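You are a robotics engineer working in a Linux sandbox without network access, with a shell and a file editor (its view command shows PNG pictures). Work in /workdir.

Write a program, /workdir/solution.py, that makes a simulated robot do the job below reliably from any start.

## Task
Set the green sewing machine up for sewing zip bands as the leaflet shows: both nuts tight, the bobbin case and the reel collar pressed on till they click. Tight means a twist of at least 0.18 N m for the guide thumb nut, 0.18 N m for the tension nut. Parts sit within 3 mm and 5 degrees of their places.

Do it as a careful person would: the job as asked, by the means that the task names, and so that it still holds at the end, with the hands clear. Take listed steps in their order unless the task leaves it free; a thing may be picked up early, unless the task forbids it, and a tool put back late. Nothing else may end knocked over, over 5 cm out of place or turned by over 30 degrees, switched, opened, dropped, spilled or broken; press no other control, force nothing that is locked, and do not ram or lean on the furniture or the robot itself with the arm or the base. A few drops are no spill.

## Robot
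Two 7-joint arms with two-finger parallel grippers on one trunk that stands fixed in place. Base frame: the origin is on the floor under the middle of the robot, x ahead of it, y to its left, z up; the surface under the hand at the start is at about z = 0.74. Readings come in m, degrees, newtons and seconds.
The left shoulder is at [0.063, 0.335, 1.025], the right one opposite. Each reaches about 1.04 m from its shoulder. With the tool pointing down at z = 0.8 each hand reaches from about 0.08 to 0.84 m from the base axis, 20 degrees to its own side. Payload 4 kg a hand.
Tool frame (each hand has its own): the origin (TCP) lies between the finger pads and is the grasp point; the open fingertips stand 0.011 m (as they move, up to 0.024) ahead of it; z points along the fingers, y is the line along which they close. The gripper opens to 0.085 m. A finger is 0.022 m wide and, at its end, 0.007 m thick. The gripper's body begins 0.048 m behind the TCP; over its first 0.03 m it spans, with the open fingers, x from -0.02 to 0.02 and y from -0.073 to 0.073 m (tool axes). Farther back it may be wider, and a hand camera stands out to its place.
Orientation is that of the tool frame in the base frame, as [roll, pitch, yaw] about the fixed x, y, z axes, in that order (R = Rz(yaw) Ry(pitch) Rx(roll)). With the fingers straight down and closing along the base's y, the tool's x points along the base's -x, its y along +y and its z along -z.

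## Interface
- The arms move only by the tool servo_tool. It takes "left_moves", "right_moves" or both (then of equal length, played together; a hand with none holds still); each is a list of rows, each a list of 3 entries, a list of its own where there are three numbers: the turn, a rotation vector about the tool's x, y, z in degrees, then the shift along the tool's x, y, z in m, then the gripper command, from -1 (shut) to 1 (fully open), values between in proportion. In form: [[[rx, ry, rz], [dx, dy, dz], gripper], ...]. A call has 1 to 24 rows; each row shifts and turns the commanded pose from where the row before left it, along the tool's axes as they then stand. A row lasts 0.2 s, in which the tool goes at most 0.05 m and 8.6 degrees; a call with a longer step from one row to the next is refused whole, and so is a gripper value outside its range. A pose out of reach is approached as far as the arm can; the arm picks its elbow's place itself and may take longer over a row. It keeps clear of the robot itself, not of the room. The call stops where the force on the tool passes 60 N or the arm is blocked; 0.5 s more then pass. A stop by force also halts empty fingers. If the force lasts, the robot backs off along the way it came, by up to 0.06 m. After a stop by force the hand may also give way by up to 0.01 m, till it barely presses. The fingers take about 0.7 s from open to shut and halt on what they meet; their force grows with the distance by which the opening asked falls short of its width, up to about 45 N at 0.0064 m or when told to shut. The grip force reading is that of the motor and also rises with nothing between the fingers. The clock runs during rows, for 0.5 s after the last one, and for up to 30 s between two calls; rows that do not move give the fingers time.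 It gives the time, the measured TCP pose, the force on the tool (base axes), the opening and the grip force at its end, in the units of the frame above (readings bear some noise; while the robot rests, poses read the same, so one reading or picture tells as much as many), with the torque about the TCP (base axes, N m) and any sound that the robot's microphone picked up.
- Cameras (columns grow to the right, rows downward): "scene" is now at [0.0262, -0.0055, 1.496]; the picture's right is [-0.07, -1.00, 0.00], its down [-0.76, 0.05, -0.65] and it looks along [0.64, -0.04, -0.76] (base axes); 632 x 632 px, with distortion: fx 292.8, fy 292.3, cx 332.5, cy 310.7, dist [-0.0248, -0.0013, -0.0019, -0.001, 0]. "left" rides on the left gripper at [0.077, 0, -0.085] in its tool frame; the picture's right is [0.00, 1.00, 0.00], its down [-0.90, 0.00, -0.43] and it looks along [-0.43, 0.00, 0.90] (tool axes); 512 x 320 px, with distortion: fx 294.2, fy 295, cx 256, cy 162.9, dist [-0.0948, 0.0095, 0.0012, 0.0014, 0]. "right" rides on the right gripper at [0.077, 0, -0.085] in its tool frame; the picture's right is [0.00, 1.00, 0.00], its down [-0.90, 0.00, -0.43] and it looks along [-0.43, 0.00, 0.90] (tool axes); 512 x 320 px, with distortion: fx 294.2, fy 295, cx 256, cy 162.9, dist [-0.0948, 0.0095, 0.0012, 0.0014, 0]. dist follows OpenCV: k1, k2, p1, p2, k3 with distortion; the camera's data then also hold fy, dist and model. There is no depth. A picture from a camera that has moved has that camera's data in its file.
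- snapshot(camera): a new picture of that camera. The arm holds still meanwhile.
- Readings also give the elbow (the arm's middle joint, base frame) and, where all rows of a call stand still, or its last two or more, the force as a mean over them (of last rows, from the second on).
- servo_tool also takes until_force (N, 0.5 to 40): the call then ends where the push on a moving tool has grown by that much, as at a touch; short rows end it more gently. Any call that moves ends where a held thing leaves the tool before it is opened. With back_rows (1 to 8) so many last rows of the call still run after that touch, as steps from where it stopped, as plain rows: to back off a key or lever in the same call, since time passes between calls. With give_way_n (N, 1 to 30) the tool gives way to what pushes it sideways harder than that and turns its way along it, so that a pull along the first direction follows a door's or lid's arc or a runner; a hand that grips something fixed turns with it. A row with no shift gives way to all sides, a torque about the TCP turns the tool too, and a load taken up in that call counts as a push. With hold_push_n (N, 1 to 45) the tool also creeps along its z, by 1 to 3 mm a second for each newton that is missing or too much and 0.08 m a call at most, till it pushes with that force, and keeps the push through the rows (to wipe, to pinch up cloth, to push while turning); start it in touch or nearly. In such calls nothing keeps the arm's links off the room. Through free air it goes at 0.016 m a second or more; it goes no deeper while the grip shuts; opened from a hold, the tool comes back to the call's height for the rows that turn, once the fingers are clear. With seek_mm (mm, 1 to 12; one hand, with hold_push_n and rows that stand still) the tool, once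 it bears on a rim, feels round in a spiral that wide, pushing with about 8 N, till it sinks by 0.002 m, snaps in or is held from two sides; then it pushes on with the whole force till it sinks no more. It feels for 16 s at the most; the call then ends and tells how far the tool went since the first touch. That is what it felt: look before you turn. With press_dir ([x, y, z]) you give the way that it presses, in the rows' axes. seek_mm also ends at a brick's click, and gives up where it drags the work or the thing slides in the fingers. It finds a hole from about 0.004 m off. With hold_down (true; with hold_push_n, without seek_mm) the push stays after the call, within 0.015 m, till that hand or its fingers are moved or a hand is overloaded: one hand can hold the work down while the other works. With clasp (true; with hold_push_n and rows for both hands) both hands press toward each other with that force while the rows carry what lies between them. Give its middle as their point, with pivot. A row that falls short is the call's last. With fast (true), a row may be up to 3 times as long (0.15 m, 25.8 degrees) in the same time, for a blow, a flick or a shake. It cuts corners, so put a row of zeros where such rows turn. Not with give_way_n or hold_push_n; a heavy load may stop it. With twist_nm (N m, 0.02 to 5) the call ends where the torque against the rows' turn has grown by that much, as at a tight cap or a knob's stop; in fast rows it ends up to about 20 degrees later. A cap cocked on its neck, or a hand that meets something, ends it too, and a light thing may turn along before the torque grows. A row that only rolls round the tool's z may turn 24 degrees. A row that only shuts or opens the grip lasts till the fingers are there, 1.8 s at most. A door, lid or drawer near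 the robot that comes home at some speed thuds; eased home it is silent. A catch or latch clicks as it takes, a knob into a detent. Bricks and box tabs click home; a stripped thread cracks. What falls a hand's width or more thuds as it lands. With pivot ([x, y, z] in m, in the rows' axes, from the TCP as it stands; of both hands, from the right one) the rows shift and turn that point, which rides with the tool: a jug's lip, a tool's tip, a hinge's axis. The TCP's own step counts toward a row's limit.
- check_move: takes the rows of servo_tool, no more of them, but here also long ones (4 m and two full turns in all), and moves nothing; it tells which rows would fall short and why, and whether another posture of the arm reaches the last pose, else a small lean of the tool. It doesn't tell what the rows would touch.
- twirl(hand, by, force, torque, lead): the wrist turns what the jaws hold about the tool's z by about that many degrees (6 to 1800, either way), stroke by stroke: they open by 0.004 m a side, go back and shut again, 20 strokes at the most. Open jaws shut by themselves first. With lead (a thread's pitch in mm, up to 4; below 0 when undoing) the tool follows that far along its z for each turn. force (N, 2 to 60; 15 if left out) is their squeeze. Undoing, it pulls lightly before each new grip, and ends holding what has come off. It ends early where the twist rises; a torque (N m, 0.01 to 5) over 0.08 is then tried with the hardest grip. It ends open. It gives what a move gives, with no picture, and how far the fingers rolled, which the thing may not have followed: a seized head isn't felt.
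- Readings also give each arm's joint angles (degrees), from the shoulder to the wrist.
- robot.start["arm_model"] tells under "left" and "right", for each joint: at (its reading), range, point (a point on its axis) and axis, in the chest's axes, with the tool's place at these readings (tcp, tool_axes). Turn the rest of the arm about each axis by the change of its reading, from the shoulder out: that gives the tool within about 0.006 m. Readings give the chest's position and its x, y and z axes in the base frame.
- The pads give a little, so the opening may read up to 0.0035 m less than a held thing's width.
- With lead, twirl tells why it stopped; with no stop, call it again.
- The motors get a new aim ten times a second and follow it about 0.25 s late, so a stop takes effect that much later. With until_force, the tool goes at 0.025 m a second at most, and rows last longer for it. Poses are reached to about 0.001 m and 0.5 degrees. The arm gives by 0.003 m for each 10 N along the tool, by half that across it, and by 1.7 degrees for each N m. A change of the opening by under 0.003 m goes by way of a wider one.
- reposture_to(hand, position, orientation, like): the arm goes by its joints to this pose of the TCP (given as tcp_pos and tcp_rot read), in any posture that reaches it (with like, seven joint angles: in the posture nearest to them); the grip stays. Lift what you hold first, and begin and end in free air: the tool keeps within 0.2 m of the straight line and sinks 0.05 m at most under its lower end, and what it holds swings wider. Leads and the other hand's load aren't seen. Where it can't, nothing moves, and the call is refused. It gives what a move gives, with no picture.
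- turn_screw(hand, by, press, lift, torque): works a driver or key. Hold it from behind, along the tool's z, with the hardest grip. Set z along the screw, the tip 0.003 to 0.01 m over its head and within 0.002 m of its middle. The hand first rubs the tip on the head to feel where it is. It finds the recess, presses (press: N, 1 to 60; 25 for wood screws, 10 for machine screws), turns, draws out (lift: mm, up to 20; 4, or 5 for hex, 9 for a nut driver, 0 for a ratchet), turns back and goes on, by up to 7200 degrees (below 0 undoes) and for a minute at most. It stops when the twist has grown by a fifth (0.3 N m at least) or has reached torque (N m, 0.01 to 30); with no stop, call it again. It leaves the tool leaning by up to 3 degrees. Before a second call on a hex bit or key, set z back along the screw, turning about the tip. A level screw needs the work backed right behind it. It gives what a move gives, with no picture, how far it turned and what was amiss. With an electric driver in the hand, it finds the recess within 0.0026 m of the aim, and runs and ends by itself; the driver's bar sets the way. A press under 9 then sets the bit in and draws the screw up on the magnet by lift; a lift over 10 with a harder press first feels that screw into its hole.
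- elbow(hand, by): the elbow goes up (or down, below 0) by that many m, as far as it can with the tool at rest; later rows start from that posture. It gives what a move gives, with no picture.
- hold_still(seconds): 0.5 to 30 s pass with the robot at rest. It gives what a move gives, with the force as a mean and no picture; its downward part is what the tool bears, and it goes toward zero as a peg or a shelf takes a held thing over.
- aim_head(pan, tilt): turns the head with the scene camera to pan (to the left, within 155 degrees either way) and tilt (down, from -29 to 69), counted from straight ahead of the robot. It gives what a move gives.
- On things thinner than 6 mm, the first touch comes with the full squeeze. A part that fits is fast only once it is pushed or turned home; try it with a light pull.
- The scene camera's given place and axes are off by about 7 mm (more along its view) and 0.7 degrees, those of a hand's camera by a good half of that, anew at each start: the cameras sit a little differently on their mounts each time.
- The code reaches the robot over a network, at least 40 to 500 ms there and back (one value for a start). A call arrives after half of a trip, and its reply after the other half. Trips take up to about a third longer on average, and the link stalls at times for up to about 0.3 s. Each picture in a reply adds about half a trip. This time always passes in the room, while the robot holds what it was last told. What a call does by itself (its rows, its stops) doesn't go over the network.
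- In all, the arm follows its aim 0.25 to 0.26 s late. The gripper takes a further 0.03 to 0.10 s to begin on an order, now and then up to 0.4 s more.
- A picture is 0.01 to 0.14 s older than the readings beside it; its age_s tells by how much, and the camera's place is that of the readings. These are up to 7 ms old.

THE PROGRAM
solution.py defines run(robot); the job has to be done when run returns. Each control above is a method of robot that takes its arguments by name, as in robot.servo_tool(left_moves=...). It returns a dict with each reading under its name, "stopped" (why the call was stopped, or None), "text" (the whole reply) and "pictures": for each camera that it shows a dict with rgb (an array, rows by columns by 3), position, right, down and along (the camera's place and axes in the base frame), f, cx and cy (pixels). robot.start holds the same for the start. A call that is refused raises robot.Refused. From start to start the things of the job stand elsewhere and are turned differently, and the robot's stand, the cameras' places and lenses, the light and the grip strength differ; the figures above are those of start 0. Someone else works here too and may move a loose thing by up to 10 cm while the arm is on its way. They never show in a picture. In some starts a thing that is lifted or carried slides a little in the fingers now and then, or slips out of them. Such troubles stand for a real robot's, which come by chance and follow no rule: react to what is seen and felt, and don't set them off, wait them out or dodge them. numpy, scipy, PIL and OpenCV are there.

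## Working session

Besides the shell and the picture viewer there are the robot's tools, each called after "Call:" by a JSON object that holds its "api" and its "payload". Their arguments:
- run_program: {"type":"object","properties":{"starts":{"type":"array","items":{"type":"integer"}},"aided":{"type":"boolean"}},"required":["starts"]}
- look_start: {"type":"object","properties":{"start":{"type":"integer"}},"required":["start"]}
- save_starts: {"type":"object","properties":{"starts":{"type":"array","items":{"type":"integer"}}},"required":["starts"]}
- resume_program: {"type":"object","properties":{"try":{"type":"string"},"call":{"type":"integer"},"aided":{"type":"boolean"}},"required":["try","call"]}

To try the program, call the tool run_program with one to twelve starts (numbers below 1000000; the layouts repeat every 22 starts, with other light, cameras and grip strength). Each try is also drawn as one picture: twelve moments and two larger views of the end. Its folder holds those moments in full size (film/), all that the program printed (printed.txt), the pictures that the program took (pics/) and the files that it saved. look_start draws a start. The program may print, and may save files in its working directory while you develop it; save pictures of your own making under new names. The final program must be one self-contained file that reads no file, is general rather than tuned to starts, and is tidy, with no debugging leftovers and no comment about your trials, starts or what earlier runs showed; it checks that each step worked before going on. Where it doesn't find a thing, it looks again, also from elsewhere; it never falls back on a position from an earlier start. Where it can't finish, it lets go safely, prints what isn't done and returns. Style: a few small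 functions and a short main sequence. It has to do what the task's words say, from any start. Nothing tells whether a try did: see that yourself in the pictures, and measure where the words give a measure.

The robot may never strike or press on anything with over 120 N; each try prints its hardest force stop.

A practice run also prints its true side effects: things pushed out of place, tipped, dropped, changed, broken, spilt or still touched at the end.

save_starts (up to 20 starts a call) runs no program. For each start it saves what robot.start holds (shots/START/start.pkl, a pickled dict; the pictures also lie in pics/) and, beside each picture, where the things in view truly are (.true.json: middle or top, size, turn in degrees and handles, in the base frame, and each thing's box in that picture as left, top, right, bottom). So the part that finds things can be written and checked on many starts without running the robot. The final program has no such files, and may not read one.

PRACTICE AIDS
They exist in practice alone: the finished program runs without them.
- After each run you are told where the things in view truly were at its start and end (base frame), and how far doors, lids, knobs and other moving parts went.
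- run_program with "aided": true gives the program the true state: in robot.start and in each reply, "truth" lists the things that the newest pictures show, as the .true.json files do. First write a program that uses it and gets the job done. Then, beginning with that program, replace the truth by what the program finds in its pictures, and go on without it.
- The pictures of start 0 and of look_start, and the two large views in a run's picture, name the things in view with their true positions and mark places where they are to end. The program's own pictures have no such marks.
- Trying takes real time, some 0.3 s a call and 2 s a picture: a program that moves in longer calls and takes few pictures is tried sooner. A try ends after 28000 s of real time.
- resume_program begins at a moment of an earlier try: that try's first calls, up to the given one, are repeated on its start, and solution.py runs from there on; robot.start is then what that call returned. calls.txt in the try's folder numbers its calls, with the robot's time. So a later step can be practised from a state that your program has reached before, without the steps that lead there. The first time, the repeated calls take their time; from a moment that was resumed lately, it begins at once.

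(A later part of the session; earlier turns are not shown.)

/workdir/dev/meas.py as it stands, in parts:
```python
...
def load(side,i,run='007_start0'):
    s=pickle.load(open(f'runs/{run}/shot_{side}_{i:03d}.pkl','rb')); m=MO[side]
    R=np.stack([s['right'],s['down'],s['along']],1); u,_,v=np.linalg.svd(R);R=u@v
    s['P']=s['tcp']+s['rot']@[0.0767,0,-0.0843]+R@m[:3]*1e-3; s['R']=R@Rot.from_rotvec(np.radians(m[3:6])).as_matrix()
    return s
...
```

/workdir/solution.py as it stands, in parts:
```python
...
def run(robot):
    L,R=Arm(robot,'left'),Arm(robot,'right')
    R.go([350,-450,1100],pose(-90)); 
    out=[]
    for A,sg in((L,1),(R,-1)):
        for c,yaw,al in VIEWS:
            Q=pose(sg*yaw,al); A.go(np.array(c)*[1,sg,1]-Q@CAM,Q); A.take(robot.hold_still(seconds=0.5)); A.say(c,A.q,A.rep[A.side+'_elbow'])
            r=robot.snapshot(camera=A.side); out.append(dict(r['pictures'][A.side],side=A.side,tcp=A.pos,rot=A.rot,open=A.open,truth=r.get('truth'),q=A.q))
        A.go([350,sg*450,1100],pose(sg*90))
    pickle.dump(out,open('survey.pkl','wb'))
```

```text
r (450, 60, 1150) [ 24.8  36.   -3.4  55.6  -4.1  96.4 142.4] [0.2863, -0.2292, 1.3652] | tcp [ 509.1  -70.8 1052.5] F [-0.4  0.  -0.8] T [-0.01, 0.04, 0.0] w 85.3 gf 0.0   
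r (560, -80, 1150) [ 38.4  43.6  15.1  38.3 -10.4  99.   60.8] [0.2894, -0.152, 1.3285] | tcp [ 559.9    3.  1066.1] F [0.2 0.1 0.3] T [-0.02, 0.01, 0.01] w 85.3 gf 0.1   
r (740, 80, 1150) [ 39.7  42.6  35.7  52.2 -18.6  71.4 -12.7] [0.285, -0.153, 1.3319] | tcp [ 697.8  -79.8 1044.7] F [-0.3  0.5  0.4] T [-0.02, -0.01, -0.01] w 85.3 gf 0.1   
r (740, 380, 1150) [ 12.1  31.6  31.2  73.2 -25.2  55.9  21.4] [0.2773, -0.2885, 1.3812] | tcp [ 705.6 -379.3 1041.9] F [-0.7 -0.1  0.1] T [-0.02, 0.01, -0.02] w 85.3 gf 0.0   
r (450, 400, 1150) [ 19.9  -9.9  31.6 120.9  -0.1  43.1  12.2] [-0.0049, -0.3583, 1.4385] | tcp [ 416.1 -399.4 1040.6] F [-0.2 -0.1 -0.2] T [-0.01, 0.01, -0.01] w 85.3 gf 0.0   
r (560, 230, 1140) [ 33.8  31.9  27.3  63.7 -13.8  87.4 -99.3] [0.2491, -0.2124, 1.3819] | tcp [ 559.3 -153.1 1055.4] F [ 0.  -0.1  0.2] T [-0.04, -0.01, 0.0] w 85.3 gf 0.0

start 8: the program ran to its end; ended at 76 s after 41 calls; force stops 0; side effects: none; picture: runs/026_start8/film.png
truly, at the start (base frame, m): large bobbin middle [0.507, 0.299, 0.761], turned -90.0 degrees; bay cover plate middle [0.699, 0.32, 0.753], turned 37.0 degrees; zip guide middle [0.726, -0.325, 0.747], turned -99.0 degrees; tension disc middle [0.452, -0.407, 0.759], turned -101.0 degrees; tension disc middle [0.438, -0.474, 0.759], turned -101.0 degrees; tension spring middle [0.474, 0.378, 0.749], turned 8.0 degrees; cone dish middle [0.588, -0.44, 0.761], turned -101.0 degrees; small thread cone middle [0.771, -0.066, 0.791], turned 50.0 degrees; bobbin case middle [0.428, -0.01, 0.746], turned -124.0 degrees; guide thumb nut middle [0.547, -0.299, 0.758], turned 158.0 degrees; tension nut middle [0.643, 0.402, 0.748], turned -21.0 degrees; reel collar middle [0.427, 0.352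, 0.746], turned 66.0 degrees; parts block middle [0.577, 0.266, 0.748], turned -90.0 degrees
truly, at the end (base frame, m): large bobbin middle [0.507, 0.299, 0.761], turned -90.0 degrees; bay cover plate middle [0.699, 0.32, 0.753], turned 37.0 degrees; zip guide middle [0.726, -0.325, 0.747], turned -99.0 degrees; tension disc middle [0.452, -0.407, 0.759], turned -101.0 degrees; tension disc middle [0.438, -0.474, 0.759], turned -101.0 degrees; tension spring middle [0.474, 0.378, 0.749], turned 8.0 degrees; cone dish middle [0.588, -0.44, 0.761], turned -101.0 degrees; small thread cone middle [0.771, -0.066, 0.791], turned 50.0 degrees; zip reel middle [0.774, -0.215, 0.755], turned 15.0 degrees; bobbin case middle [0.428, -0.01, 0.746], turned -124.0 degrees; guide thumb nut middle [0.547, -0.299, 0.758], turned 158.0 degrees; tension nut middle [0.643, 0.402, 0.748], turned -21.0 degrees; reel collar middle [0.427, 0.352, 0.746], turned 66.0 degrees; parts block middle [0.513, -0.455, 0.748], turned -101.0 degrees; scrap tray middle [0.567, 0.57, 0.752], turned -90.0 degrees
l (450, 60, 1150) [ 17.2  37.3 -20.7  55.1   5.7  96.4 135.7] [0.3052, 0.2624, 1.3632] | tcp [ 509.9   71.2 1053.9] F [-0.5 -0.1 -0.2] T [-0.04, 0.0, -0.01] w 85.1 gf 0.0   
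l (560, -80, 1150) [32.6 43.7 -2.5 37.9  1.4 98.5 55.8] [0.3079, 0.1777, 1.3287] | tcp [ 559.7   -3.6 1065.6] F [ 0.4 -0.4  0. ] T [0.0, 0.0, 0.0] w 85.1 gf 0.1   
l (740, 80, 1150) [ 33.1  40.8  19.1  51.6  -5.9  70.4 -19.3] [0.2947, 0.1828, 1.3403] | tcp [ 696.4   79.7 1044.4] F [ 0.  -0.7  0. ] T [0.01, 0.02, -0.05] w 85.1 gf 0.0   
l (740, 380, 1150) [  2.2  30.2  13.7  72.5 -12.9  53.8  13.7] [0.276, 0.3266, 1.3869] | tcp [ 706.   379.8 1040.9] F [ 0.8 -0.2 -0.6] T [-0.01, 0.0, 0.0] w 85.1 gf 0.2   
l (450, 400, 1150) [ -1.1  -8.   14.3 120.2  -6.8  43.8  19.6] [0.0033, 0.3356, 1.4412] | tcp [ 416.1  399.9 1040.9] F [ 0.4 -0.7 -0.2] T [0.02, 0.0, 0.0] w 85.1 gf 0.0   
l (560, 230, 1140) [  24.    30.8    8.6   63.1   -4.2   86.2 -106. ] [0.2623, 0.249, 1.3874] | tcp [ 560.3  153.5 1056.2] F [ 0.1 -0.5  0. ] T [0.01, -0.04, 0.03] w 85.1 gf 0.0   
r (450, 60, 1150) [ 24.7  36.1  -3.8  55.2  -3.8  96.8 141.7] [0.2872, -0.2301, 1.3664] | tcp [ 509.   -71.  1053.2] F [0.4 0.1 0.1] T [0.03, 0.0, 0.01] w 85.3 gf 0.0   
r (560, -80, 1150) [ 38.5  43.4  14.9  38.9 -10.2  98.4  61.2] [0.2924, -0.1561, 1.3273] | tcp [ 560.     3.4 1064.9] F [-0.2 -0.4 -0.1] T [-0.01, -0.02, -0.02] w 85.3 gf 0.1   
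r (740, 80, 1150) [ 39.4  42.6  35.4  52.  -18.8  71.7 -12.9] [0.2904, -0.1532, 1.3334] | tcp [ 697.4  -80.1 1043.9] F [-0.7 -0.5  0.5] T [0.0, 0.0, -0.01] w 85.3 gf 0.0   
r (740, 380, 1150) [ 12.5  32.   32.4  73.  -26.5  56.4  22.7] [0.28, -0.2874, 1.3801] | tcp [ 706.3 -379.7 1040.8] F [0.  0.4 0.5] T [-0.05, -0.01, 0.0] w 85.3 gf 0.0   
r (450, 400, 1150) [ 21.7 -10.1  33.6 120.6   0.1  43.5  12.7] [0.0013, -0.3636, 1.4414] | tcp [ 416.1 -400.7 1041.4] F [-0.5  0.1 -0.2] T [-0.02, 0.01, -0.01] w 85.3 gf 0.0   
r (560, 230, 1140) [ 32.9  31.7  25.9  63.7 -13.2  87.2 -99.9] [0.2507, -0.2133, 1.3807] | tcp [ 560.  -153.8 1055.5] F [ 0.7  0.9 -0.6] T [-0.02, 0.03, 0.03] w 85.3 gf 0.1

start 9: the program ran to its end; ended at 85 s after 41 calls; force stops 0; side effects: none; picture: runs/026_start9/film.png
truly, at the start (base frame, m): large bobbin middle [0.491, 0.424, 0.761], turned -83.0 degrees; bay cover plate middle [0.73, 0.347, 0.747], turned 92.0 degrees; tension disc middle [0.527, -0.307, 0.759], turned -90.0 degrees; tension disc middle [0.527, -0.375, 0.759], turned -90.0 degrees; tension spring middle [0.453, 0.233, 0.749], turned -108.0 degrees; cone dish middle [0.667, -0.312, 0.761], turned -90.0 degrees; small thread cone middle [0.536, -0.493, 0.791], turned 33.0 degrees; zip reel middle [0.763, 0.079, 0.755], turned -10.0 degrees; bobbin case middle [0.505, 0.305, 0.746], turned 148.0 degrees; guide thumb nut middle [0.405, -0.306, 0.748], turned -18.0 degrees; tension nut middle [0.729, 0.183, 0.748], turned -103.0 degrees; reel collar middle [0.593, 0.424, 0.754], turned 172.0 degrees
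truly, at the end (base frame, m): large bobbin middle [0.491, 0.424, 0.761], turned -83.0 degrees; bay cover plate middle [0.73, 0.347, 0.747], turned 92.0 degrees; zip guide middle [0.753, -0.064, 0.747], turned -34.0 degrees; tension disc middle [0.527, -0.307, 0.759], turned -90.0 degrees; tension disc middle [0.527, -0.375, 0.759], turned -90.0 degrees; tension spring middle [0.453, 0.233, 0.749], turned -108.0 degrees; cone dish middle [0.667, -0.312, 0.761], turned -90.0 degrees; small thread cone middle [0.536, -0.493, 0.791], turned 33.0 degrees; zip reel middle [0.763, 0.079, 0.755], turned -10.0 degrees; bobbin case middle [0.505, 0.305, 0.746], turned 148.0 degrees; guide thumb nut middle [0.405, -0.306, 0.748], turned -18.0 degrees; tension nut middle [0.729, 0.183, 0.748], turned -103.0 degrees; reel collar middle [0.593, 0.424, 0.754], turned 172.0 degrees; parts block middle [0.564, 0.4, 0.748], turned -83.0 degrees; parts block middle [0.597, -0.342, 0.748], turned -90.0 degrees
l (450, 60, 1150) [ 44.5  38.9  41.   56.3 -28.  101.5 158. ] [0.2569, 0.1439, 1.3486] | tcp [ 509.4   70.  1053.9] F [ 0.  -0.6  0.2] T [-0.01, -0.03, 0.03] w 85.4 gf 0.0   
l (560, -80, 1150) [ 50.1  48.2  55.9  39.3 -39.6 104.4  73. ] [0.2723, 0.0938, 1.3011] | tcp [ 560.1   -3.9 1066.3] F [0.6 0.4 0.9] T [0.02, 0.0, 0.01] w 85.4 gf 0.0   
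l (740, 80, 1150) [ 50.3  52.4  74.7  52.8 -51.6  81.8   1.2] [0.2834, 0.0773, 1.2763] | tcp [ 696.9   80.6 1044.5] F [-0.8 -0.5  0.7] T [0.02, 0.03, 0.01] w 85.4 gf 0.0   
l (740, 380, 1150) [ 29.1  43.1  71.4  74.  -56.   69.9  39.4] [0.3203, 0.1966, 1.3284] | tcp [ 705.9  379.2 1040.4] F [ 0.1  0.5 -0.4] T [-0.01, 0.02, 0.03] w 85.4 gf 0.0   
l (450, 400, 1150) [ 84.6  21.7 128.  121.3 -40.1  59.   59.9] [0.0909, 0.1721, 1.4149] | tcp [ 416.5  399.9 1041. ] F [ 0.5  0.5 -0.1] T [-0.01, 0.02, -0.02] w 85.4 gf 0.0   
l (560, 230, 1140) [ 53.2  48.6  85.4  64.9 -50.2 103.  -75. ] [0.26, 0.0839, 1.298] | tcp [ 559.7  154.3 1055.5] F [ 0.4  0.  -0.1] T [0.0, 0.0, -0.01] w 85.4 gf 0.1   
r (450, 60, 1150) [ 27.4  35.7   2.2  55.7  -6.9  96.5 143.9] [0.2811, -0.2231, 1.364] | tcp [ 510.2  -71.  1053.3] F [-0.1 -0.7 -0.1] T [0.03, 0.02, 0.02] w 85.1 gf 0.1   
r (560, -80, 1150) [ 39.7  43.9  19.7  38.3 -13.9  99.3  62.6] [0.2888, -0.1497, 1.3254] | tcp [ 560.9    2.5 1065.5] F [0.  0.3 0.7] T [-0.03, -0.02, -0.02] w 85.1 gf 0.1   
r (740, 80, 1150) [ 41.7  43.6  41.8  52.  -23.6  72.6 -10.4] [0.2854, -0.1415, 1.3255] | tcp [ 697.9  -80.6 1044.8] F [ 0.8 -0.6 -0.3] T [-0.02, 0.02, 0.02] w 85.1 gf 0.0   
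r (740, 380, 1150) [ 15.6  32.8  38.2  73.4 -30.6  57.3  25.4] [0.2849, -0.273, 1.3746] | tcp [ 706.5 -379.9 1041.7] F [ 1.1  0.9 -0.2] T [-0.02, 0.0, -0.04] w 85.1 gf 0.1   
r (450, 400, 1150) [ 28.6 -11.2  38.1 121.1   3.9  43.1   8. ] [-0.0053, -0.3732, 1.4409] | tcp [ 416.5 -399.6 1040.8] F [0.  0.1 0.5] T [-0.01, 0.01, 0.05] w 85.1 gf 0.1   
r (560, 230, 1140) [ 36.9  32.8  34.   63.8 -17.7  88.2 -96.7] [0.2477, -0.198, 1.3782] | tcp [ 559.9 -152.9 1055.2] F [-0.9  0.1 -0.5] T [0.03, 0.0, 0.02] w 85.1 gf 0.0

start 10: the program ran to its end; ended at 80 s after 41 calls; force stops 0; side effects: none; picture: runs/026_start10/film.png
truly, at the start (base frame, m): large bobbin middle [0.556, 0.308, 0.761], turned -93.0 degrees; bay cover plate middle [0.728, 0.282, 0.755], turned 4.0 degrees; tension disc middle [0.574, -0.437, 0.759], turned -100.0 degrees; tension disc middle [0.563, -0.504, 0.759], turned -100.0 degrees; tension spring middle [0.577, 0.361, 0.749], turned 89.0 degrees; cone dish middle [0.712, -0.465, 0.761], turned -100.0 degrees; small thread cone middle [0.417, -0.361, 0.791], turned 49.0 degrees; zip reel middle [0.784, -0.024, 0.755], turned 177.0 degrees; bobbin case middle [0.435, 0.182, 0.746], turned -145.0 degrees; guide thumb nut middle [0.6, -0.383, 0.748], turned 159.0 degrees; tension nut middle [0.336, 0.26, 0.748], turned -7.0 degrees; reel collar middle [0.445, -0.077, 0.746], turned -80.0 degrees
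truly, at the end (base frame, m): large bobbin middle [0.556, 0.308, 0.761], turned -93.0 degrees; bay cover plate middle [0.728, 0.282, 0.755], turned 4.0 degrees; zip guide middle [0.765, -0.119, 0.747], turned -27.0 degrees; tension disc middle [0.574, -0.437, 0.759], turned -100.0 degrees; tension disc middle [0.563, -0.504, 0.759], turned -100.0 degrees; tension spring middle [0.577, 0.361, 0.749], turned 89.0 degrees; cone dish middle [0.712, -0.465, 0.761], turned -100.0 degrees; small thread cone middle [0.417, -0.361, 0.791], turned 49.0 degrees; zip reel middle [0.784, -0.024, 0.755], turned 177.0 degrees; bobbin case middle [0.435, 0.182, 0.746], turned -145.0 degrees; guide thumb nut middle [0.6, -0.383, 0.748], turned 159.0 degrees; tension nut middle [0.336, 0.26, 0.748], turned -7.0 degrees; reel collar middle [0.445, -0.077, 0.746], turned -80.0 degrees; scrap tray middle [0.567, 0.57, 0.752], turned -90.0 degrees
l (450, 60, 1150) [ 24.5  35.9  -3.7  55.4  -4.1  96.4 142.1] [0.2875, 0.2327, 1.3649] | tcp [ 509.7   70.3 1054. ] F [ 0.1 -0.2  0.2] T [0.03, 0.0, 0.0] w 85.2 gf 0.1   
l (560, -80, 1150) [ 38.2  43.8  14.5  38.  -10.2  99.2  60.7] [0.2939, 0.1533, 1.3289] | tcp [ 559.7   -3.8 1066.2] F [ 0.6 -0.4 -0.6] T [-0.01, 0.02, 0.01] w 85.2 gf 0.2   
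l (740, 80, 1150) [ 39.7  42.3  35.3  52.5 -18.3  71.1 -12.9] [0.2833, 0.1523, 1.3325] | tcp [ 696.8   79.2 1044.8] F [-0.4  0.7 -0.2] T [-0.01, 0.02, -0.04] w 85.2 gf 0.0   
l (740, 380, 1150) [ 12.4  32.   32.2  72.9 -26.   56.5  22.4] [0.2841, 0.2872, 1.3825] | tcp [ 705.9  380.1 1041.2] F [1.1 1.  0.2] T [0.0, 0.0, -0.01] w 85.2 gf 0.0   
l (450, 400, 1150) [ 22.2 -10.2  33.6 120.9   0.5  43.   12.1] [-0.0033, 0.3616, 1.4434] | tcp [ 417.   399.1 1040.3] F [ 0.  -1.   0.3] T [0.0, 0.0, 0.06] w 85.2 gf 0.1   
l (560, 230, 1140) [ 33.1  31.8  26.1  63.7 -13.2  87.1 -99.8] [0.2515, 0.2115, 1.3795] | tcp [ 560.3  154.2 1055.2] F [ 0.7 -0.9  0.4] T [-0.03, -0.03, 0.03] w 85.2 gf 0.0   
r (450, 60, 1150) [ 38.   37.   25.8  55.7 -19.6  99.1 152.6] [0.2636, -0.1794, 1.3604] | tcp [ 510.9  -72.1 1053.2] F [-0.7  0.2 -0.3] T [-0.02, -0.04, 0.0] w 85.0 gf 0.1   
r (560, -80, 1150) [ 46.2  45.8  40.9  39.  -28.8 101.7  68.7] [0.2766, -0.1144, 1.3144] | tcp [ 559.9    3.8 1065.5] F [0.4 0.1 0.2] T [0.01, -0.02, -0.03] w 85.0 gf 0.0   
r (740, 80, 1150) [ 47.6  47.9  60.9  52.9 -40.   76.8  -2.9] [0.2787, -0.1017, 1.2995] | tcp [ 697.3  -79.3 1044.1] F [ 1.   0.4 -0.4] T [-0.01, 0.0, 0.04] w 85.0 gf 0.1   
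r (740, 380, 1150) [ 24.9  37.8  58.2  73.9 -45.1  63.4  33.7] [0.3035, -0.2292, 1.3521] | tcp [ 705.3 -380.5 1041.1] F [-0.2  1.1 -0.3] T [0.0, -0.01, 0.0] w 85.0 gf 0.1   
r (450, 400, 1150) [ 50.5 -17.2  52.7 121.4  17.1  44.9  -5.8] [-0.011, -0.424, 1.4302] | tcp [ 415.4 -399.5 1041.1] F [ 0.7 -0.6 -0.2] T [-0.02, -0.02, 0.0] w 85.0 gf 0.0   
r (560, 230, 1140) [ 46.   36.8  54.5  64.4 -29.1  91.6 -88.5] [0.2447, -0.155, 1.358] | tcp [ 559.8 -153.1 1056. ] F [ 0.1 -0.5  0. ] T [-0.03, -0.01, 0.01] w 85.0 gf 0.2

start 11: the program ran to its end; ended at 89 s after 41 calls; force stops 0; side effects: none; picture: runs/026_start11/film.png
truly, at the start (base frame, m): large bobbin middle [0.577, 0.415, 0.761], turned -90.0 degrees; bay cover plate middle [0.459, 0.198, 0.747], turned -22.0 degrees; zip guide middle [0.79, -0.158, 0.747], turned 89.0 degrees; tension disc middle [0.545, -0.383, 0.759], turned -70.0 degrees; tension disc middle [0.568, -0.446, 0.759], turned -70.0 degrees; tension spring middle [0.532, 0.102, 0.749], turned 27.0 degrees; cone dish middle [0.678, -0.339, 0.761], turned -70.0 degrees; small thread cone middle [0.482, -0.042, 0.791], turned -124.0 degrees; bobbin case middle [0.662, 0.47, 0.746], turned 90.0 degrees; guide thumb nut middle [0.821, -0.249, 0.748], turned 48.0 degrees; tension nut middle [0.733, 0.292, 0.751], turned 16.0 degrees; reel collar middle [0.535, 0.223, 0.753], turned 20.0 degrees
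truly, at the end (base frame, m): large bobbin middle [0.577, 0.415, 0.761], turned -90.0 degrees; bay cover plate middle [0.459, 0.198, 0.747], turned -22.0 degrees; zip guide middle [0.79, -0.158, 0.747], turned 89.0 degrees; tension disc middle [0.545, -0.383, 0.759], turned -70.0 degrees; tension disc middle [0.568, -0.446, 0.759], turned -70.0 degrees; tension spring middle [0.532, 0.102, 0.749], turned 27.0 degrees; cone dish middle [0.678, -0.339, 0.761], turned -70.0 degrees; small thread cone middle [0.482, -0.042, 0.791], turned -124.0 degrees; zip reel middle [0.812, -0.013, 0.755], turned 159.0 degrees; bobbin case middle [0.662, 0.47, 0.746], turned 90.0 degrees; guide thumb nut middle [0.821, -0.249, 0.748], turned 48.0 degrees; tension nut middle [0.733, 0.292, 0.751], turned 16.0 degrees; reel collar middle [0.535, 0.223, 0.753], turned 20.0 degrees
l (450, 60, 1150) [ 12.5  39.4 -32.3  54.4  12.5  97.3 131. ] [0.319, 0.278, 1.3489] | tcp [ 510.1   70.6 1053.8] F [-0.1  0.6  0.2] T [0.05, 0.0, -0.03] w 85.4 gf 0.1   
l (560, -80, 1150) [ 29.5  44.2 -12.7  37.6   8.6  98.6  52.7] [0.3189, 0.1895, 1.3249] | tcp [ 559.7   -4.6 1066.4] F [0.1 0.4 0.8] T [0.02, 0.01, 0.0] w 85.4 gf 0.2   
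l (740, 80, 1150) [ 28.3  40.5   7.4  51.2   3.3  70.4 -23.6] [0.3031, 0.2055, 1.3463] | tcp [ 696.1   79.5 1044.6] F [-0.5  0.4 -0.4] T [-0.03, 0.0, -0.01] w 85.4 gf 0.0   
l (740, 380, 1150) [-4.2 30.   2.8 72.5 -5.2 52.7  8.5] [0.2711, 0.3509, 1.3915] | tcp [ 706.6  380.3 1040.6] F [ 0.  -0.7  0.4] T [-0.01, 0.04, 0.02] w 85.4 gf 0.1   
l (450, 400, 1150) [-12.8  -7.7   4.4 120.1  -9.7  43.9  22.9] [0.0054, 0.3223, 1.442] | tcp [ 415.9  400.6 1041.6] F [ 0.6 -0.2  0. ] T [0.05, -0.03, -0.01] w 85.4 gf 0.0   
l (560, 230, 1140) [  17.4   31.    -3.8   62.8    2.2   86.2 -111. ] [0.2671, 0.2721, 1.3862] | tcp [ 559.6  153.9 1055.7] F [-0.3  0.3  0.3] T [0.01, 0.01, -0.04] w 85.4 gf 0.0   
r (450, 60, 1150) [ 11.5  39.9 -34.4  54.4  13.6  97.5 130.5] [0.3215, -0.2819, 1.3495] | tcp [ 510.7  -71.5 1053. ] F [ 0.3 -0.2 -0.3] T [-0.01, 0.03, 0.0] w 85.3 gf 0.0   
r (560, -80, 1150) [ 29.1  44.6 -14.4  37.6  10.1  98.8  52.2] [0.3194, -0.1908, 1.3249] | tcp [ 559.8    3.8 1064.3] F [ 0.3  0.3 -0.3] T [0.01, -0.04, 0.04] w 85.3 gf 0.0   
r (740, 80, 1150) [ 27.5  40.5   5.7  51.2   4.5  70.3 -24.5] [0.3062, -0.2084, 1.3423] | tcp [ 696.6  -79.9 1043.8] F [-0.4 -0.2  0.2] T [0.04, -0.03, -0.02] w 85.3 gf 0.0   
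r (740, 380, 1150) [-4.8 30.   1.3 72.3 -3.7 52.9  7.4] [0.2677, -0.3524, 1.3878] | tcp [ 705.8 -379.4 1041.5] F [ 0.3 -0.5 -0.6] T [0.02, 0.01, 0.04] w 85.3 gf 0.0   
r (450, 400, 1150) [-14.   -7.6   2.9 119.9  -9.4  44.   22.4] [0.005, -0.3225, 1.4423] | tcp [ 416.2 -399.8 1041.5] F [0.1 0.1 0.6] T [-0.03, 0.0, -0.02] w 85.3 gf 0.0   
r (560, 230, 1140) [  15.2   31.2   -8.    62.8    4.4   86.2 -112.5] [0.2738, -0.277, 1.3844] | tcp [ 559.7 -153.4 1055.8] F [0.2 0.  0.6] T [0.0, -0.02, 0.0] w 85.3 gf 0.1
```

```bash
cd /workdir && sed -i "s/; A.say(c,A.q,A.rep\[A.side+'_elbow'\])//" solution.py
```

```text
(no output)
```

Call:
{"api": "run_program", "payload": {"starts": [12,13,14,15,16,17,18,19,20,21], "aided": true}}

```text
start 12: the program ran to its end; ended at 77 s after 41 calls; force stops 0; side effects: none; picture: runs/027_start12/film.png
truly, at the start (base frame, m): large bobbin middle [0.527, 0.415, 0.761], turned -90.0 degrees; bay cover plate middle [0.733, 0.462, 0.752], turned 64.0 degrees; tension disc middle [0.525, -0.303, 0.759], turned -88.0 degrees; tension disc middle [0.527, -0.371, 0.759], turned -88.0 degrees; tension spring middle [0.454, 0.246, 0.749], turned 146.0 degrees; cone dish middle [0.666, -0.304, 0.761], turned -88.0 degrees; small thread cone middle [0.557, -0.486, 0.791], turned 125.0 degrees; zip reel middle [0.738, 0.269, 0.755], turned 83.0 degrees; bobbin case middle [0.602, 0.269, 0.756], turned 124.0 degrees; tension nut middle [0.353, 0.346, 0.748], turned -171.0 degrees; reel collar middle [0.543, 0.506, 0.746], turned -125.0 degrees
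truly, at the end (base frame, m): large bobbin middle [0.527, 0.415, 0.761], turned -90.0 degrees; bay cover plate middle [0.733, 0.462, 0.752], turned 64.0 degrees; zip guide middle [0.765, 0.042, 0.747], turned 49.0 degrees; tension disc middle [0.525, -0.303, 0.759], turned -88.0 degrees; tension disc middle [0.527, -0.371, 0.759], turned -88.0 degrees; tension spring middle [0.454, 0.246, 0.749], turned 146.0 degrees; cone dish middle [0.666, -0.304, 0.761], turned -88.0 degrees; small thread cone middle [0.557, -0.486, 0.791], turned 125.0 degrees; zip reel middle [0.738, 0.269, 0.755], turned 83.0 degrees; bobbin case middle [0.602, 0.269, 0.756], turned 124.0 degrees; guide thumb nut middle [0.726, -0.067, 0.748], turned 140.0 degrees; tension nut middle [0.353, 0.346, 0.748], turned -171.0 degrees; reel collar middle [0.543, 0.506, 0.746], turned -125.0 degrees; parts block middle [0.597, 0.382, 0.748], turned -90.0 degrees; parts block middle [0.596, -0.336, 0.748], turned -88.0 degrees

start 13: the program ran to its end; ended at 77 s after 41 calls; force stops 0; side effects: none; picture: runs/027_start13/film.png
truly, at the start (base frame, m): large bobbin middle [0.518, 0.303, 0.761], turned -88.0 degrees; bay cover plate middle [0.675, 0.284, 0.755], turned 152.0 degrees; zip guide middle [0.888, -0.204, 0.747], turned 106.0 degrees; tension disc middle [0.552, -0.425, 0.759], turned -86.0 degrees; tension disc middle [0.557, -0.493, 0.759], turned -86.0 degrees; tension spring middle [0.524, 0.375, 0.749], turned 160.0 degrees; cone dish middle [0.692, -0.421, 0.761], turned -86.0 degrees; small thread cone middle [0.785, -0.417, 0.791], turned 174.0 degrees; zip reel middle [0.382, -0.011, 0.755], turned 169.0 degrees; bobbin case middle [0.712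, 0.378, 0.746], turned 152.0 degrees; guide thumb nut middle [0.462, -0.498, 0.748], turned 64.0 degrees; tension nut middle [0.535, 0.437, 0.748], turned 37.0 degrees; reel collar middle [0.775, 0.039, 0.746], turned -51.0 degrees; parts block middle [0.589, 0.273, 0.748], turned -88.0 degrees
truly, at the end (base frame, m): large bobbin middle [0.518, 0.303, 0.761], turned -88.0 degrees; bay cover plate middle [0.675, 0.284, 0.755], turned 152.0 degrees; zip guide middle [0.888, -0.204, 0.747], turned 106.0 degrees; tension disc middle [0.552, -0.425, 0.759], turned -86.0 degrees; tension disc middle [0.557, -0.493, 0.759], turned -86.0 degrees; tension spring middle [0.524, 0.375, 0.749], turned 160.0 degrees; cone dish middle [0.692, -0.421, 0.761], turned -86.0 degrees; small thread cone middle [0.785, -0.417, 0.791], turned 174.0 degrees; zip reel middle [0.382, -0.011, 0.755], turned 169.0 degrees; bobbin case middle [0.712, 0.378, 0.746], turned 152.0 degrees; guide thumb nut middle [0.462, -0.498, 0.748], turned 64.0 degrees; tension nut middle [0.535, 0.437, 0.748], turned 37.0 degrees; reel collar middle [0.775, 0.039, 0.746], turned -51.0 degrees; scrap tray middle [0.567, 0.57, 0.752], turned -90.0 degrees

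start 14: the program ran to its end; ended at 81 s after 41 calls; force stops 0; side effects: none; picture: runs/027_start14/film.png
truly, at the start (base frame, m): large bobbin middle [0.537, 0.463, 0.761], turned -94.0 degrees; bay cover plate middle [0.718, 0.411, 0.754], turned -83.0 degrees; tension disc middle [0.595, -0.264, 0.759], turned -107.0 degrees; tension disc middle [0.574, -0.329, 0.759], turned -107.0 degrees; tension spring middle [0.756, 0.312, 0.749], turned -112.0 degrees; cone dish middle [0.727, -0.311, 0.761], turned -107.0 degrees; small thread cone middle [0.805, 0.056, 0.791], turned 99.0 degrees; zip reel middle [0.605, 0.548, 0.755], turned -91.0 degrees; bobbin case middle [0.632, 0.444, 0.754], turned -82.0 degrees; guide thumb nut middle [0.376, -0.253, 0.748], turned 104.0 degrees; tension nut middle [0.625, 0.273, 0.758], turned 171.0 degrees; reel collar middle [0.413, 0.431, 0.746], turned 169.0 degrees
truly, at the end (base frame, m): large bobbin middle [0.537, 0.463, 0.761], turned -94.0 degrees; bay cover plate middle [0.718, 0.411, 0.754], turned -83.0 degrees; zip guide middle [0.808, -0.077, 0.747], turned -55.0 degrees; tension disc middle [0.595, -0.264, 0.759], turned -107.0 degrees; tension disc middle [0.574, -0.329, 0.759], turned -107.0 degrees; tension spring middle [0.756, 0.312, 0.749], turned -112.0 degrees; cone dish middle [0.727, -0.311, 0.761], turned -107.0 degrees; small thread cone middle [0.805, 0.056, 0.791], turned 99.0 degrees; zip reel middle [0.605, 0.548, 0.755], turned -91.0 degrees; bobbin case middle [0.632, 0.444, 0.754], turned -82.0 degrees; guide thumb nut middle [0.376, -0.253, 0.748], turned 104.0 degrees; tension nut middle [0.625, 0.273, 0.758], turned 171.0 degrees; reel collar middle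 [0.413, 0.431, 0.746], turned 169.0 degrees; parts block middle [0.604, 0.425, 0.748], turned -94.0 degrees

start 15: the program ran to its end; ended at 81 s after 41 calls; force stops 0; side effects: none; picture: runs/027_start15/film.png
truly, at the start (base frame, m): large bobbin middle [0.536, 0.431, 0.761], turned -90.0 degrees; bay cover plate middle [0.387, 0.377, 0.747], turned 137.0 degrees; zip guide middle [0.357, -0.148, 0.747], turned -141.0 degrees; tension disc middle [0.554, -0.352, 0.759], turned -62.0 degrees; tension disc middle [0.586, -0.412, 0.759], turned -62.0 degrees; tension spring middle [0.466, 0.325, 0.749], turned -95.0 degrees; cone dish middle [0.68, -0.29, 0.761], turned -62.0 degrees; small thread cone middle [0.804, -0.08, 0.791], turned 77.0 degrees; zip reel middle [0.329, 0.118, 0.755], turned -171.0 degrees; bobbin case middle [0.528, 0.513, 0.746], turned 178.0 degrees; guide thumb nut middle [0.388, -0.231, 0.748], turned 54.0 degrees; tension nut middle [0.447, 0.052, 0.748], turned 134.0 degrees; reel collar middle [0.718, 0.276, 0.746], turned 152.0 degrees
truly, at the end (base frame, m): large bobbin middle [0.536, 0.431, 0.761], turned -90.0 degrees; bay cover plate middle [0.387, 0.377, 0.747], turned 137.0 degrees; zip guide middle [0.357, -0.148, 0.747], turned -141.0 degrees; tension disc middle [0.554, -0.352, 0.759], turned -62.0 degrees; tension disc middle [0.586, -0.412, 0.759], turned -62.0 degrees; tension spring middle [0.466, 0.325, 0.749], turned -95.0 degrees; cone dish middle [0.68, -0.29, 0.761], turned -62.0 degrees; small thread cone middle [0.804, -0.08, 0.791], turned 77.0 degrees; zip reel middle [0.329, 0.118, 0.755], turned -171.0 degrees; bobbin case middle [0.528, 0.513, 0.746], turned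 178.0 degrees; guide thumb nut middle [0.388, -0.231, 0.748], turned 54.0 degrees; tension nut middle [0.447, 0.052, 0.748], turned 134.0 degrees; reel collar middle [0.718, 0.276, 0.746], turned 152.0 degrees; parts block middle [0.606, 0.398, 0.748], turned -90.0 degrees

start 16: the program ran to its end; ended at 76 s after 41 calls; force stops 0; side effects: none; picture: runs/027_start16/film.png
truly, at the start (base frame, m): large bobbin middle [0.54, 0.349, 0.761], turned -104.0 degrees; bay cover plate middle [0.677, 0.385, 0.752], turned -179.0 degrees; zip guide middle [0.827, -0.457, 0.747], turned -172.0 degrees; tension disc middle [0.51, -0.443, 0.759], turned -99.0 degrees; tension disc middle [0.499, -0.51, 0.759], turned -99.0 degrees; tension spring middle [0.485, 0.271, 0.757], turned -54.0 degrees; cone dish middle [0.647, -0.47, 0.761], turned -99.0 degrees; small thread cone middle [0.745, -0.207, 0.791], turned 35.0 degrees; zip reel middle [0.828, -0.085, 0.755], turned -58.0 degrees; bobbin case middle [0.534, 0.231, 0.75], turned -162.0 degrees; guide thumb nut middle [0.754, -0.303, 0.748], turned 58.0 degrees; tension nut middle [0.426, 0.054, 0.748], turned 42.0 degrees; reel collar middle [0.654, 0.123, 0.756], turned 61.0 degrees
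truly, at the end (base frame, m): large bobbin middle [0.54, 0.349, 0.761], turned -104.0 degrees; bay cover plate middle [0.677, 0.385, 0.752], turned -179.0 degrees; zip guide middle [0.827, -0.457, 0.747], turned -172.0 degrees; tension disc middle [0.51, -0.443, 0.759], turned -99.0 degrees; tension disc middle [0.499, -0.51, 0.759], turned -99.0 degrees; tension spring middle [0.485, 0.271, 0.757], turned -54.0 degrees; cone dish middle [0.647, -0.47, 0.761], turned -99.0 degrees; small thread cone middle [0.745, -0.207, 0.791], turned 35.0 degrees; zip reel middle [0.828, -0.085, 0.755], turned -58.0 degrees; bobbin case middle [0.534, 0.231, 0.75], turned -162.0 degrees; guide thumb nut middle [0.754, -0.303, 0.748], turned 58.0 degrees; tension nut middle [0.426, 0.054, 0.748], turned 42.0 degrees; reel collar middle [0.654, 0.123, 0.756], turned 61.0 degrees; parts block middle [0.573, -0.488, 0.748], turned -99.0 degrees; scrap tray middle [0.567, 0.57, 0.752], turned -90.0 degrees

start 17: the program ran to its end; ended at 85 s after 41 calls; force stops 0; side effects: none; picture: runs/027_start17/film.png
truly, at the start (base frame, m): large bobbin middle [0.532, 0.369, 0.761], turned -88.0 degrees; bay cover plate middle [0.717, 0.405, 0.754], turned -132.0 degrees; zip guide middle [0.572, -0.467, 0.753], turned -171.0 degrees; tension disc middle [0.405, -0.436, 0.759], turned -57.0 degrees; tension disc middle [0.442, -0.493, 0.759], turned -57.0 degrees; tension spring middle [0.674, 0.262, 0.749], turned -111.0 degrees; cone dish middle [0.526, -0.365, 0.761], turned -57.0 degrees; small thread cone middle [0.793, -0.241, 0.791], turned 62.0 degrees; zip reel middle [0.753, 0.046, 0.755], turned 38.0 degrees; bobbin case middle [0.573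, 0.462, 0.746], turned -175.0 degrees; guide thumb nut middle [0.522, -0.245, 0.758], turned -124.0 degrees; tension nut middle [0.631, 0.184, 0.758], turned -179.0 degrees; reel collar middle [0.624, 0.363, 0.754], turned -68.0 degrees
truly, at the end (base frame, m): large bobbin middle [0.532, 0.369, 0.761], turned -88.0 degrees; bay cover plate middle [0.717, 0.405, 0.754], turned -132.0 degrees; zip guide middle [0.572, -0.467, 0.753], turned -171.0 degrees; tension disc middle [0.405, -0.436, 0.759], turned -57.0 degrees; tension disc middle [0.442, -0.493, 0.759], turned -57.0 degrees; tension spring middle [0.674, 0.262, 0.749], turned -111.0 degrees; cone dish middle [0.526, -0.365, 0.761], turned -57.0 degrees; small thread cone middle [0.793, -0.241, 0.791], turned 62.0 degrees; zip reel middle [0.753, 0.046, 0.755], turned 38.0 degrees; bobbin case middle [0.573, 0.462, 0.746], turned -175.0 degrees; guide thumb nut middle [0.522, -0.245, 0.758], turned -124.0 degrees; tension nut middle [0.631, 0.184, 0.758], turned -179.0 degrees; reel collar middle [0.624, 0.363, 0.754], turned -68.0 degrees; parts block middle [0.483, -0.428, 0.748], turned -57.0 degrees; scrap tray middle [0.567, 0.62, 0.752], turned -90.0 degrees; parts block middle [0.603, 0.338, 0.748], turned -88.0 degrees

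start 18: the program ran to its end; ended at 93 s after 41 calls; force stops 0; side effects: none; picture: runs/027_start18/film.png
truly, at the start (base frame, m): large bobbin middle [0.515, 0.248, 0.761], turned -87.0 degrees; bay cover plate middle [0.381, 0.277, 0.747], turned -88.0 degrees; zip guide middle [0.577, -0.579, 0.755], turned -33.0 degrees; tension disc middle [0.493, -0.441, 0.759], turned -123.0 degrees; tension disc middle [0.456, -0.499, 0.759], turned -123.0 degrees; tension spring middle [0.546, 0.11, 0.763], turned 150.0 degrees; cone dish middle [0.608, -0.521, 0.761], turned -123.0 degrees; small thread cone middle [0.858, -0.236, 0.791], turned 32.0 degrees; zip reel middle [0.452, -0.134, 0.755], turned 91.0 degrees; bobbin case middle [0.442, 0.085, 0.746], turned 52.0 degrees; guide thumb nut middle [0.824, -0.438, 0.748], turned -14.0 degrees; tension nut middle [0.725, 0.335, 0.748], turned 45.0 degrees; reel collar middle [0.565, 0.393, 0.746], turned 104.0 degrees
truly, at the end (base frame, m): large bobbin middle [0.515, 0.248, 0.761], turned -87.0 degrees; bay cover plate middle [0.381, 0.277, 0.747], turned -88.0 degrees; zip guide middle [0.577, -0.579, 0.755], turned -33.0 degrees; tension disc middle [0.493, -0.441, 0.759], turned -123.0 degrees; tension disc middle [0.456, -0.499, 0.759], turned -123.0 degrees; tension spring middle [0.546, 0.11, 0.763], turned 150.0 degrees; cone dish middle [0.608, -0.521, 0.761], turned -123.0 degrees; small thread cone middle [0.858, -0.236, 0.791], turned 32.0 degrees; zip reel middle [0.452, -0.134, 0.755], turned 91.0 degrees; bobbin case middle [0.442, 0.085, 0.746], turned 52.0 degrees; guide thumb nut middle [0.824, -0.438, 0.748], turned -14.0 degrees; tension nut middle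 [0.725, 0.335, 0.748], turned 45.0 degrees; reel collar middle [0.565, 0.393, 0.746], turned 104.0 degrees; parts block middle [0.533, -0.509, 0.748], turned -123.0 degrees; scrap tray middle [0.567, 0.52, 0.752], turned -90.0 degrees; brass thumb nut middle [0.587, 0.725, 0.86], turned -90.0 degrees

start 19: the program ran to its end; ended at 80 s after 41 calls; force stops 0; side effects: none; picture: runs/027_start19/film.png
truly, at the start (base frame, m): large bobbin middle [0.472, 0.459, 0.761], turned -99.0 degrees; bay cover plate middle [0.664, 0.272, 0.757], turned 104.0 degrees; zip guide middle [0.824, -0.306, 0.747], turned 95.0 degrees; tension disc middle [0.484, -0.292, 0.759], turned -115.0 degrees; tension disc middle [0.455, -0.353, 0.759], turned -115.0 degrees; tension spring middle [0.476, 0.122, 0.749], turned -2.0 degrees; cone dish middle [0.608, -0.356, 0.761], turned -115.0 degrees; small thread cone middle [0.803, 0.001, 0.791], turned -132.0 degrees; zip reel middle [0.714, 0.424, 0.755], turned 2.0 degrees; bobbin case middle [0.442, 0.067, 0.746], turned 27.0 degrees; guide thumb nut middle [0.645, -0.208, 0.758], turned 40.0 degrees; tension nut middle [0.473, 0.225, 0.754], turned 89.0 degrees; reel collar middle [0.356, 0.19, 0.746], turned -148.0 degrees; parts block middle [0.532, -0.353, 0.748], turned -115.0 degrees
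truly, at the end (base frame, m): large bobbin middle [0.472, 0.459, 0.761], turned -99.0 degrees; bay cover plate middle [0.664, 0.272, 0.757], turned 104.0 degrees; zip guide middle [0.824, -0.306, 0.747], turned 95.0 degrees; tension disc middle [0.484, -0.292, 0.759], turned -115.0 degrees; tension disc middle [0.455, -0.353, 0.759], turned -115.0 degrees; tension spring middle [0.476, 0.122, 0.749], turned -2.0 degrees; cone dish middle [0.608, -0.356, 0.761], turned -115.0 degrees; small thread cone middle [0.803, 0.001, 0.791], turned -132.0 degrees; zip reel middle [0.714, 0.424, 0.755], turned 2.0 degrees; bobbin case middle [0.442, 0.067, 0.746], turned 27.0 degrees; guide thumb nut middle [0.645, -0.208, 0.758], turned 40.0 degrees; tension nut middle [0.473, 0.225, 0.754], turned 89.0 degrees; reel collar middle [0.356, 0.19, 0.746], turned -148.0 degrees; parts block middle [0.536, 0.415, 0.748], turned -99.0 degrees; parts block middle [0.532, -0.353, 0.748], turned -115.0 degrees

start 20: the program ran to its end; ended at 75 s after 41 calls; force stops 0; side effects: none; picture: runs/027_start20/film.png
truly, at the start (base frame, m): large bobbin middle [0.523, 0.407, 0.761], turned -91.0 degrees; bay cover plate middle [0.679, 0.351, 0.755], turned 92.0 degrees; zip guide middle [0.535, -0.214, 0.757], turned 113.0 degrees; tension disc middle [0.48, -0.308, 0.759], turned -91.0 degrees; tension disc middle [0.479, -0.376, 0.759], turned -91.0 degrees; cone dish middle [0.62, -0.314, 0.761], turned -91.0 degrees; small thread cone middle [0.721, -0.479, 0.791], turned -30.0 degrees; zip reel middle [0.425, 0.032, 0.755], turned -142.0 degrees; bobbin case middle [0.458, 0.485, 0.746], turned -179.0 degrees; guide thumb nut middle [0.765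, -0.188, 0.748], turned -20.0 degrees; tension nut middle [0.633, 0.521, 0.748], turned 13.0 degrees; parts block middle [0.549, -0.343, 0.748], turned -91.0 degrees
truly, at the end (base frame, m): large bobbin middle [0.523, 0.407, 0.761], turned -91.0 degrees; bay cover plate middle [0.679, 0.351, 0.755], turned 92.0 degrees; zip guide middle [0.535, -0.214, 0.757], turned 113.0 degrees; tension disc middle [0.48, -0.308, 0.759], turned -91.0 degrees; tension disc middle [0.479, -0.376, 0.759], turned -91.0 degrees; cone dish middle [0.62, -0.314, 0.761], turned -91.0 degrees; small thread cone middle [0.721, -0.479, 0.791], turned -30.0 degrees; zip reel middle [0.425, 0.032, 0.755], turned -142.0 degrees; bobbin case middle [0.458, 0.485, 0.746], turned -179.0 degrees; guide thumb nut middle [0.765, -0.188, 0.748], turned -20.0 degrees; tension nut middle [0.633, 0.521, 0.748], turned 13.0 degrees; reel collar middle [0.694, 0.046, 0.752], turned -62.0 degrees; parts block middle [0.549, -0.343, 0.748], turned -91.0 degrees; parts block middle [0.592, 0.373, 0.748], turned -91.0 degrees

start 21: the program ran to its end; ended at 80 s after 41 calls; force stops 0; side effects: none; picture: runs/027_start21/film.png
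truly, at the start (base frame, m): large bobbin middle [0.532, 0.407, 0.761], turned -88.0 degrees; bay cover plate middle [0.474, 0.323, 0.753], turned 116.0 degrees; zip guide middle [0.433, -0.365, 0.747], turned -9.0 degrees; tension disc middle [0.551, -0.306, 0.759], turned -85.0 degrees; tension disc middle [0.558, -0.374, 0.759], turned -85.0 degrees; tension spring middle [0.596, 0.145, 0.767], turned 40.0 degrees; cone dish middle [0.691, -0.298, 0.761], turned -85.0 degrees; bobbin case middle [0.483, 0.222, 0.753], turned -36.0 degrees; guide thumb nut middle [0.698, -0.467, 0.748], turned 137.0 degrees; tension nut middle [0.509, 0.468, 0.748], turned 68.0 degrees; reel collar middle [0.705, 0.233, 0.746], turned -49.0 degrees
truly, at the end (base frame, m): large bobbin middle [0.532, 0.407, 0.761], turned -88.0 degrees; bay cover plate middle [0.474, 0.323, 0.753], turned 116.0 degrees; zip guide middle [0.433, -0.365, 0.747], turned -9.0 degrees; tension disc middle [0.551, -0.306, 0.759], turned -85.0 degrees; tension disc middle [0.558, -0.374, 0.759], turned -85.0 degrees; tension spring middle [0.596, 0.145, 0.767], turned 40.0 degrees; cone dish middle [0.691, -0.298, 0.761], turned -85.0 degrees; small thread cone middle [0.718, -0.104, 0.791], turned 107.0 degrees; zip reel middle [0.78, -0.009, 0.755], turned -34.0 degrees; bobbin case middle [0.483, 0.222, 0.753], turned -36.0 degrees; guide thumb nut middle [0.698, -0.467, 0.748], turned 137.0 degrees; tension nut middle [0.509, 0.468, 0.748], turned 68.0 degrees; reel collar middle [0.705, 0.233, 0.746], turned -49.0 degrees; parts block middle [0.603, 0.376, 0.748], turned -88.0 degrees
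```

```bash
cd /workdir && cat > dev/data.py <<'E'
import pickle,glob,json,numpy as np,cv2
np.set_printoptions(suppress=True,precision=1,linewidth=170)
def survey(n):
    f=sorted(glob.glob(f'runs/02[567]_start{n}/survey.pkl'))[0]; return pickle.load(open(f,'rb'))
def truth(n):
    T=[]
    src=[s['truth'] or [] for s in survey(n)]+[json.load(open(f)) for f in glob.glob(f'shots/{n}/pics/*.true.json')]
    for L in src:
        if isinstance(L,dict): L=L.get('things',[])
        for t in L:
            if not any(t['name']==u['name'] and np.allclose(t['centre'],u['centre'],atol=.01) for u in T): T.append(t)
    return T
def grid(ims,cols,out='v/a.png'):
    h=max(i.shape[0] for i in ims);w=max(i.shape[1] for i in ims)
    ims=[cv2.copyMakeBorder(np.ascontiguousarray(i),0,h-i.shape[0],0,w-i.shape[1],0) for i in ims]
    while len(ims)%cols: ims.append(ims[0]*0)
    cv2.imwrite(out,np.vstack([np.hstack(ims[i:i+cols]) for i in range(0,len(ims),cols)])[...,::-1])
E
python - <<'E'
from dev.data import *
S=survey(1); grid([s['rgb'] for s in S],3)
TT={n:truth(n) for n in range(22)}; pickle.dump(TT,open('dev/truth.pkl','wb'))
print({t['name'] for T in TT.values() for t in T})
print([t for t in TT[10] if 'thumb' in t['name']],[t for t in TT[19] if 'tension nut' in t['name']])
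print([t for T in TT.values() for t in T if 'leaf' in t['name']][:5])
E
```

```text
{'guide thumb nut', 'small thread cone', 'leaflet', 'zip guide', 'cone dish', 'reel collar', 'parts block', 'tension spring', 'zip reel', 'scrap tray', 'bobbin case', 'bay cover plate', 'brass thumb nut', 'large bobbin', 'tension nut', 'tension disc'}
[{'name': 'guide thumb nut', 'centre': [0.6, -0.383, 0.748], 'size': [0.026, 0.026, 0.016], 'yaw': 159.0, 'tilt': 180, 'foot_top_z': [0.74, 0.756]}, {'name': 'brass thumb nut', 'centre': [0.587, 0.775, 0.86], 'size': [0.032, 0.032, 0.018], 'yaw': -90.0, 'tilt': 0, 'foot_top_z': [0.851, 0.869]}] [{'name': 'tension nut', 'centre': [0.473, 0.225, 0.754], 'size': [0.028, 0.028, 0.016], 'yaw': 89.0, 'tilt': 90, 'foot_top_z': [0.736, 0.771]}]
[{'name': 'leaflet', 'centre': [0.885, 0.202, 0.873], 'size': [0.42, 0.193, 0.265], 'yaw': -86.0, 'tilt': 0, 'foot_top_z': [0.74, 1.005]}, {'name': 'leaflet', 'centre': [0.927, 0.338, 0.873], 'size': [0.42, 0.193, 0.265], 'yaw': -92.0, 'tilt': 0, 'foot_top_z': [0.74, 1.005]}, {'name': 'leaflet', 'centre': [0.919, 0.419, 0.873], 'size': [0.42, 0.193, 0.265], 'yaw': -86.0, 'tilt': 0, 'foot_top_z': [0.74, 1.005]}, {'name': 'leaflet', 'centre': [0.895, 0.249, 0.873], 'size': [0.42, 0.193, 0.265], 'yaw': -90.0, 'tilt': 0, 'foot_top_z': [0.74, 1.005]}, {'name': 'leaflet', 'centre': [0.942, 0.21, 0.873], 'size': [0.42, 0.193, 0.265], 'yaw': -92.0, 'tilt': 0, 'foot_top_z': [0.74, 1.005]}]
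```

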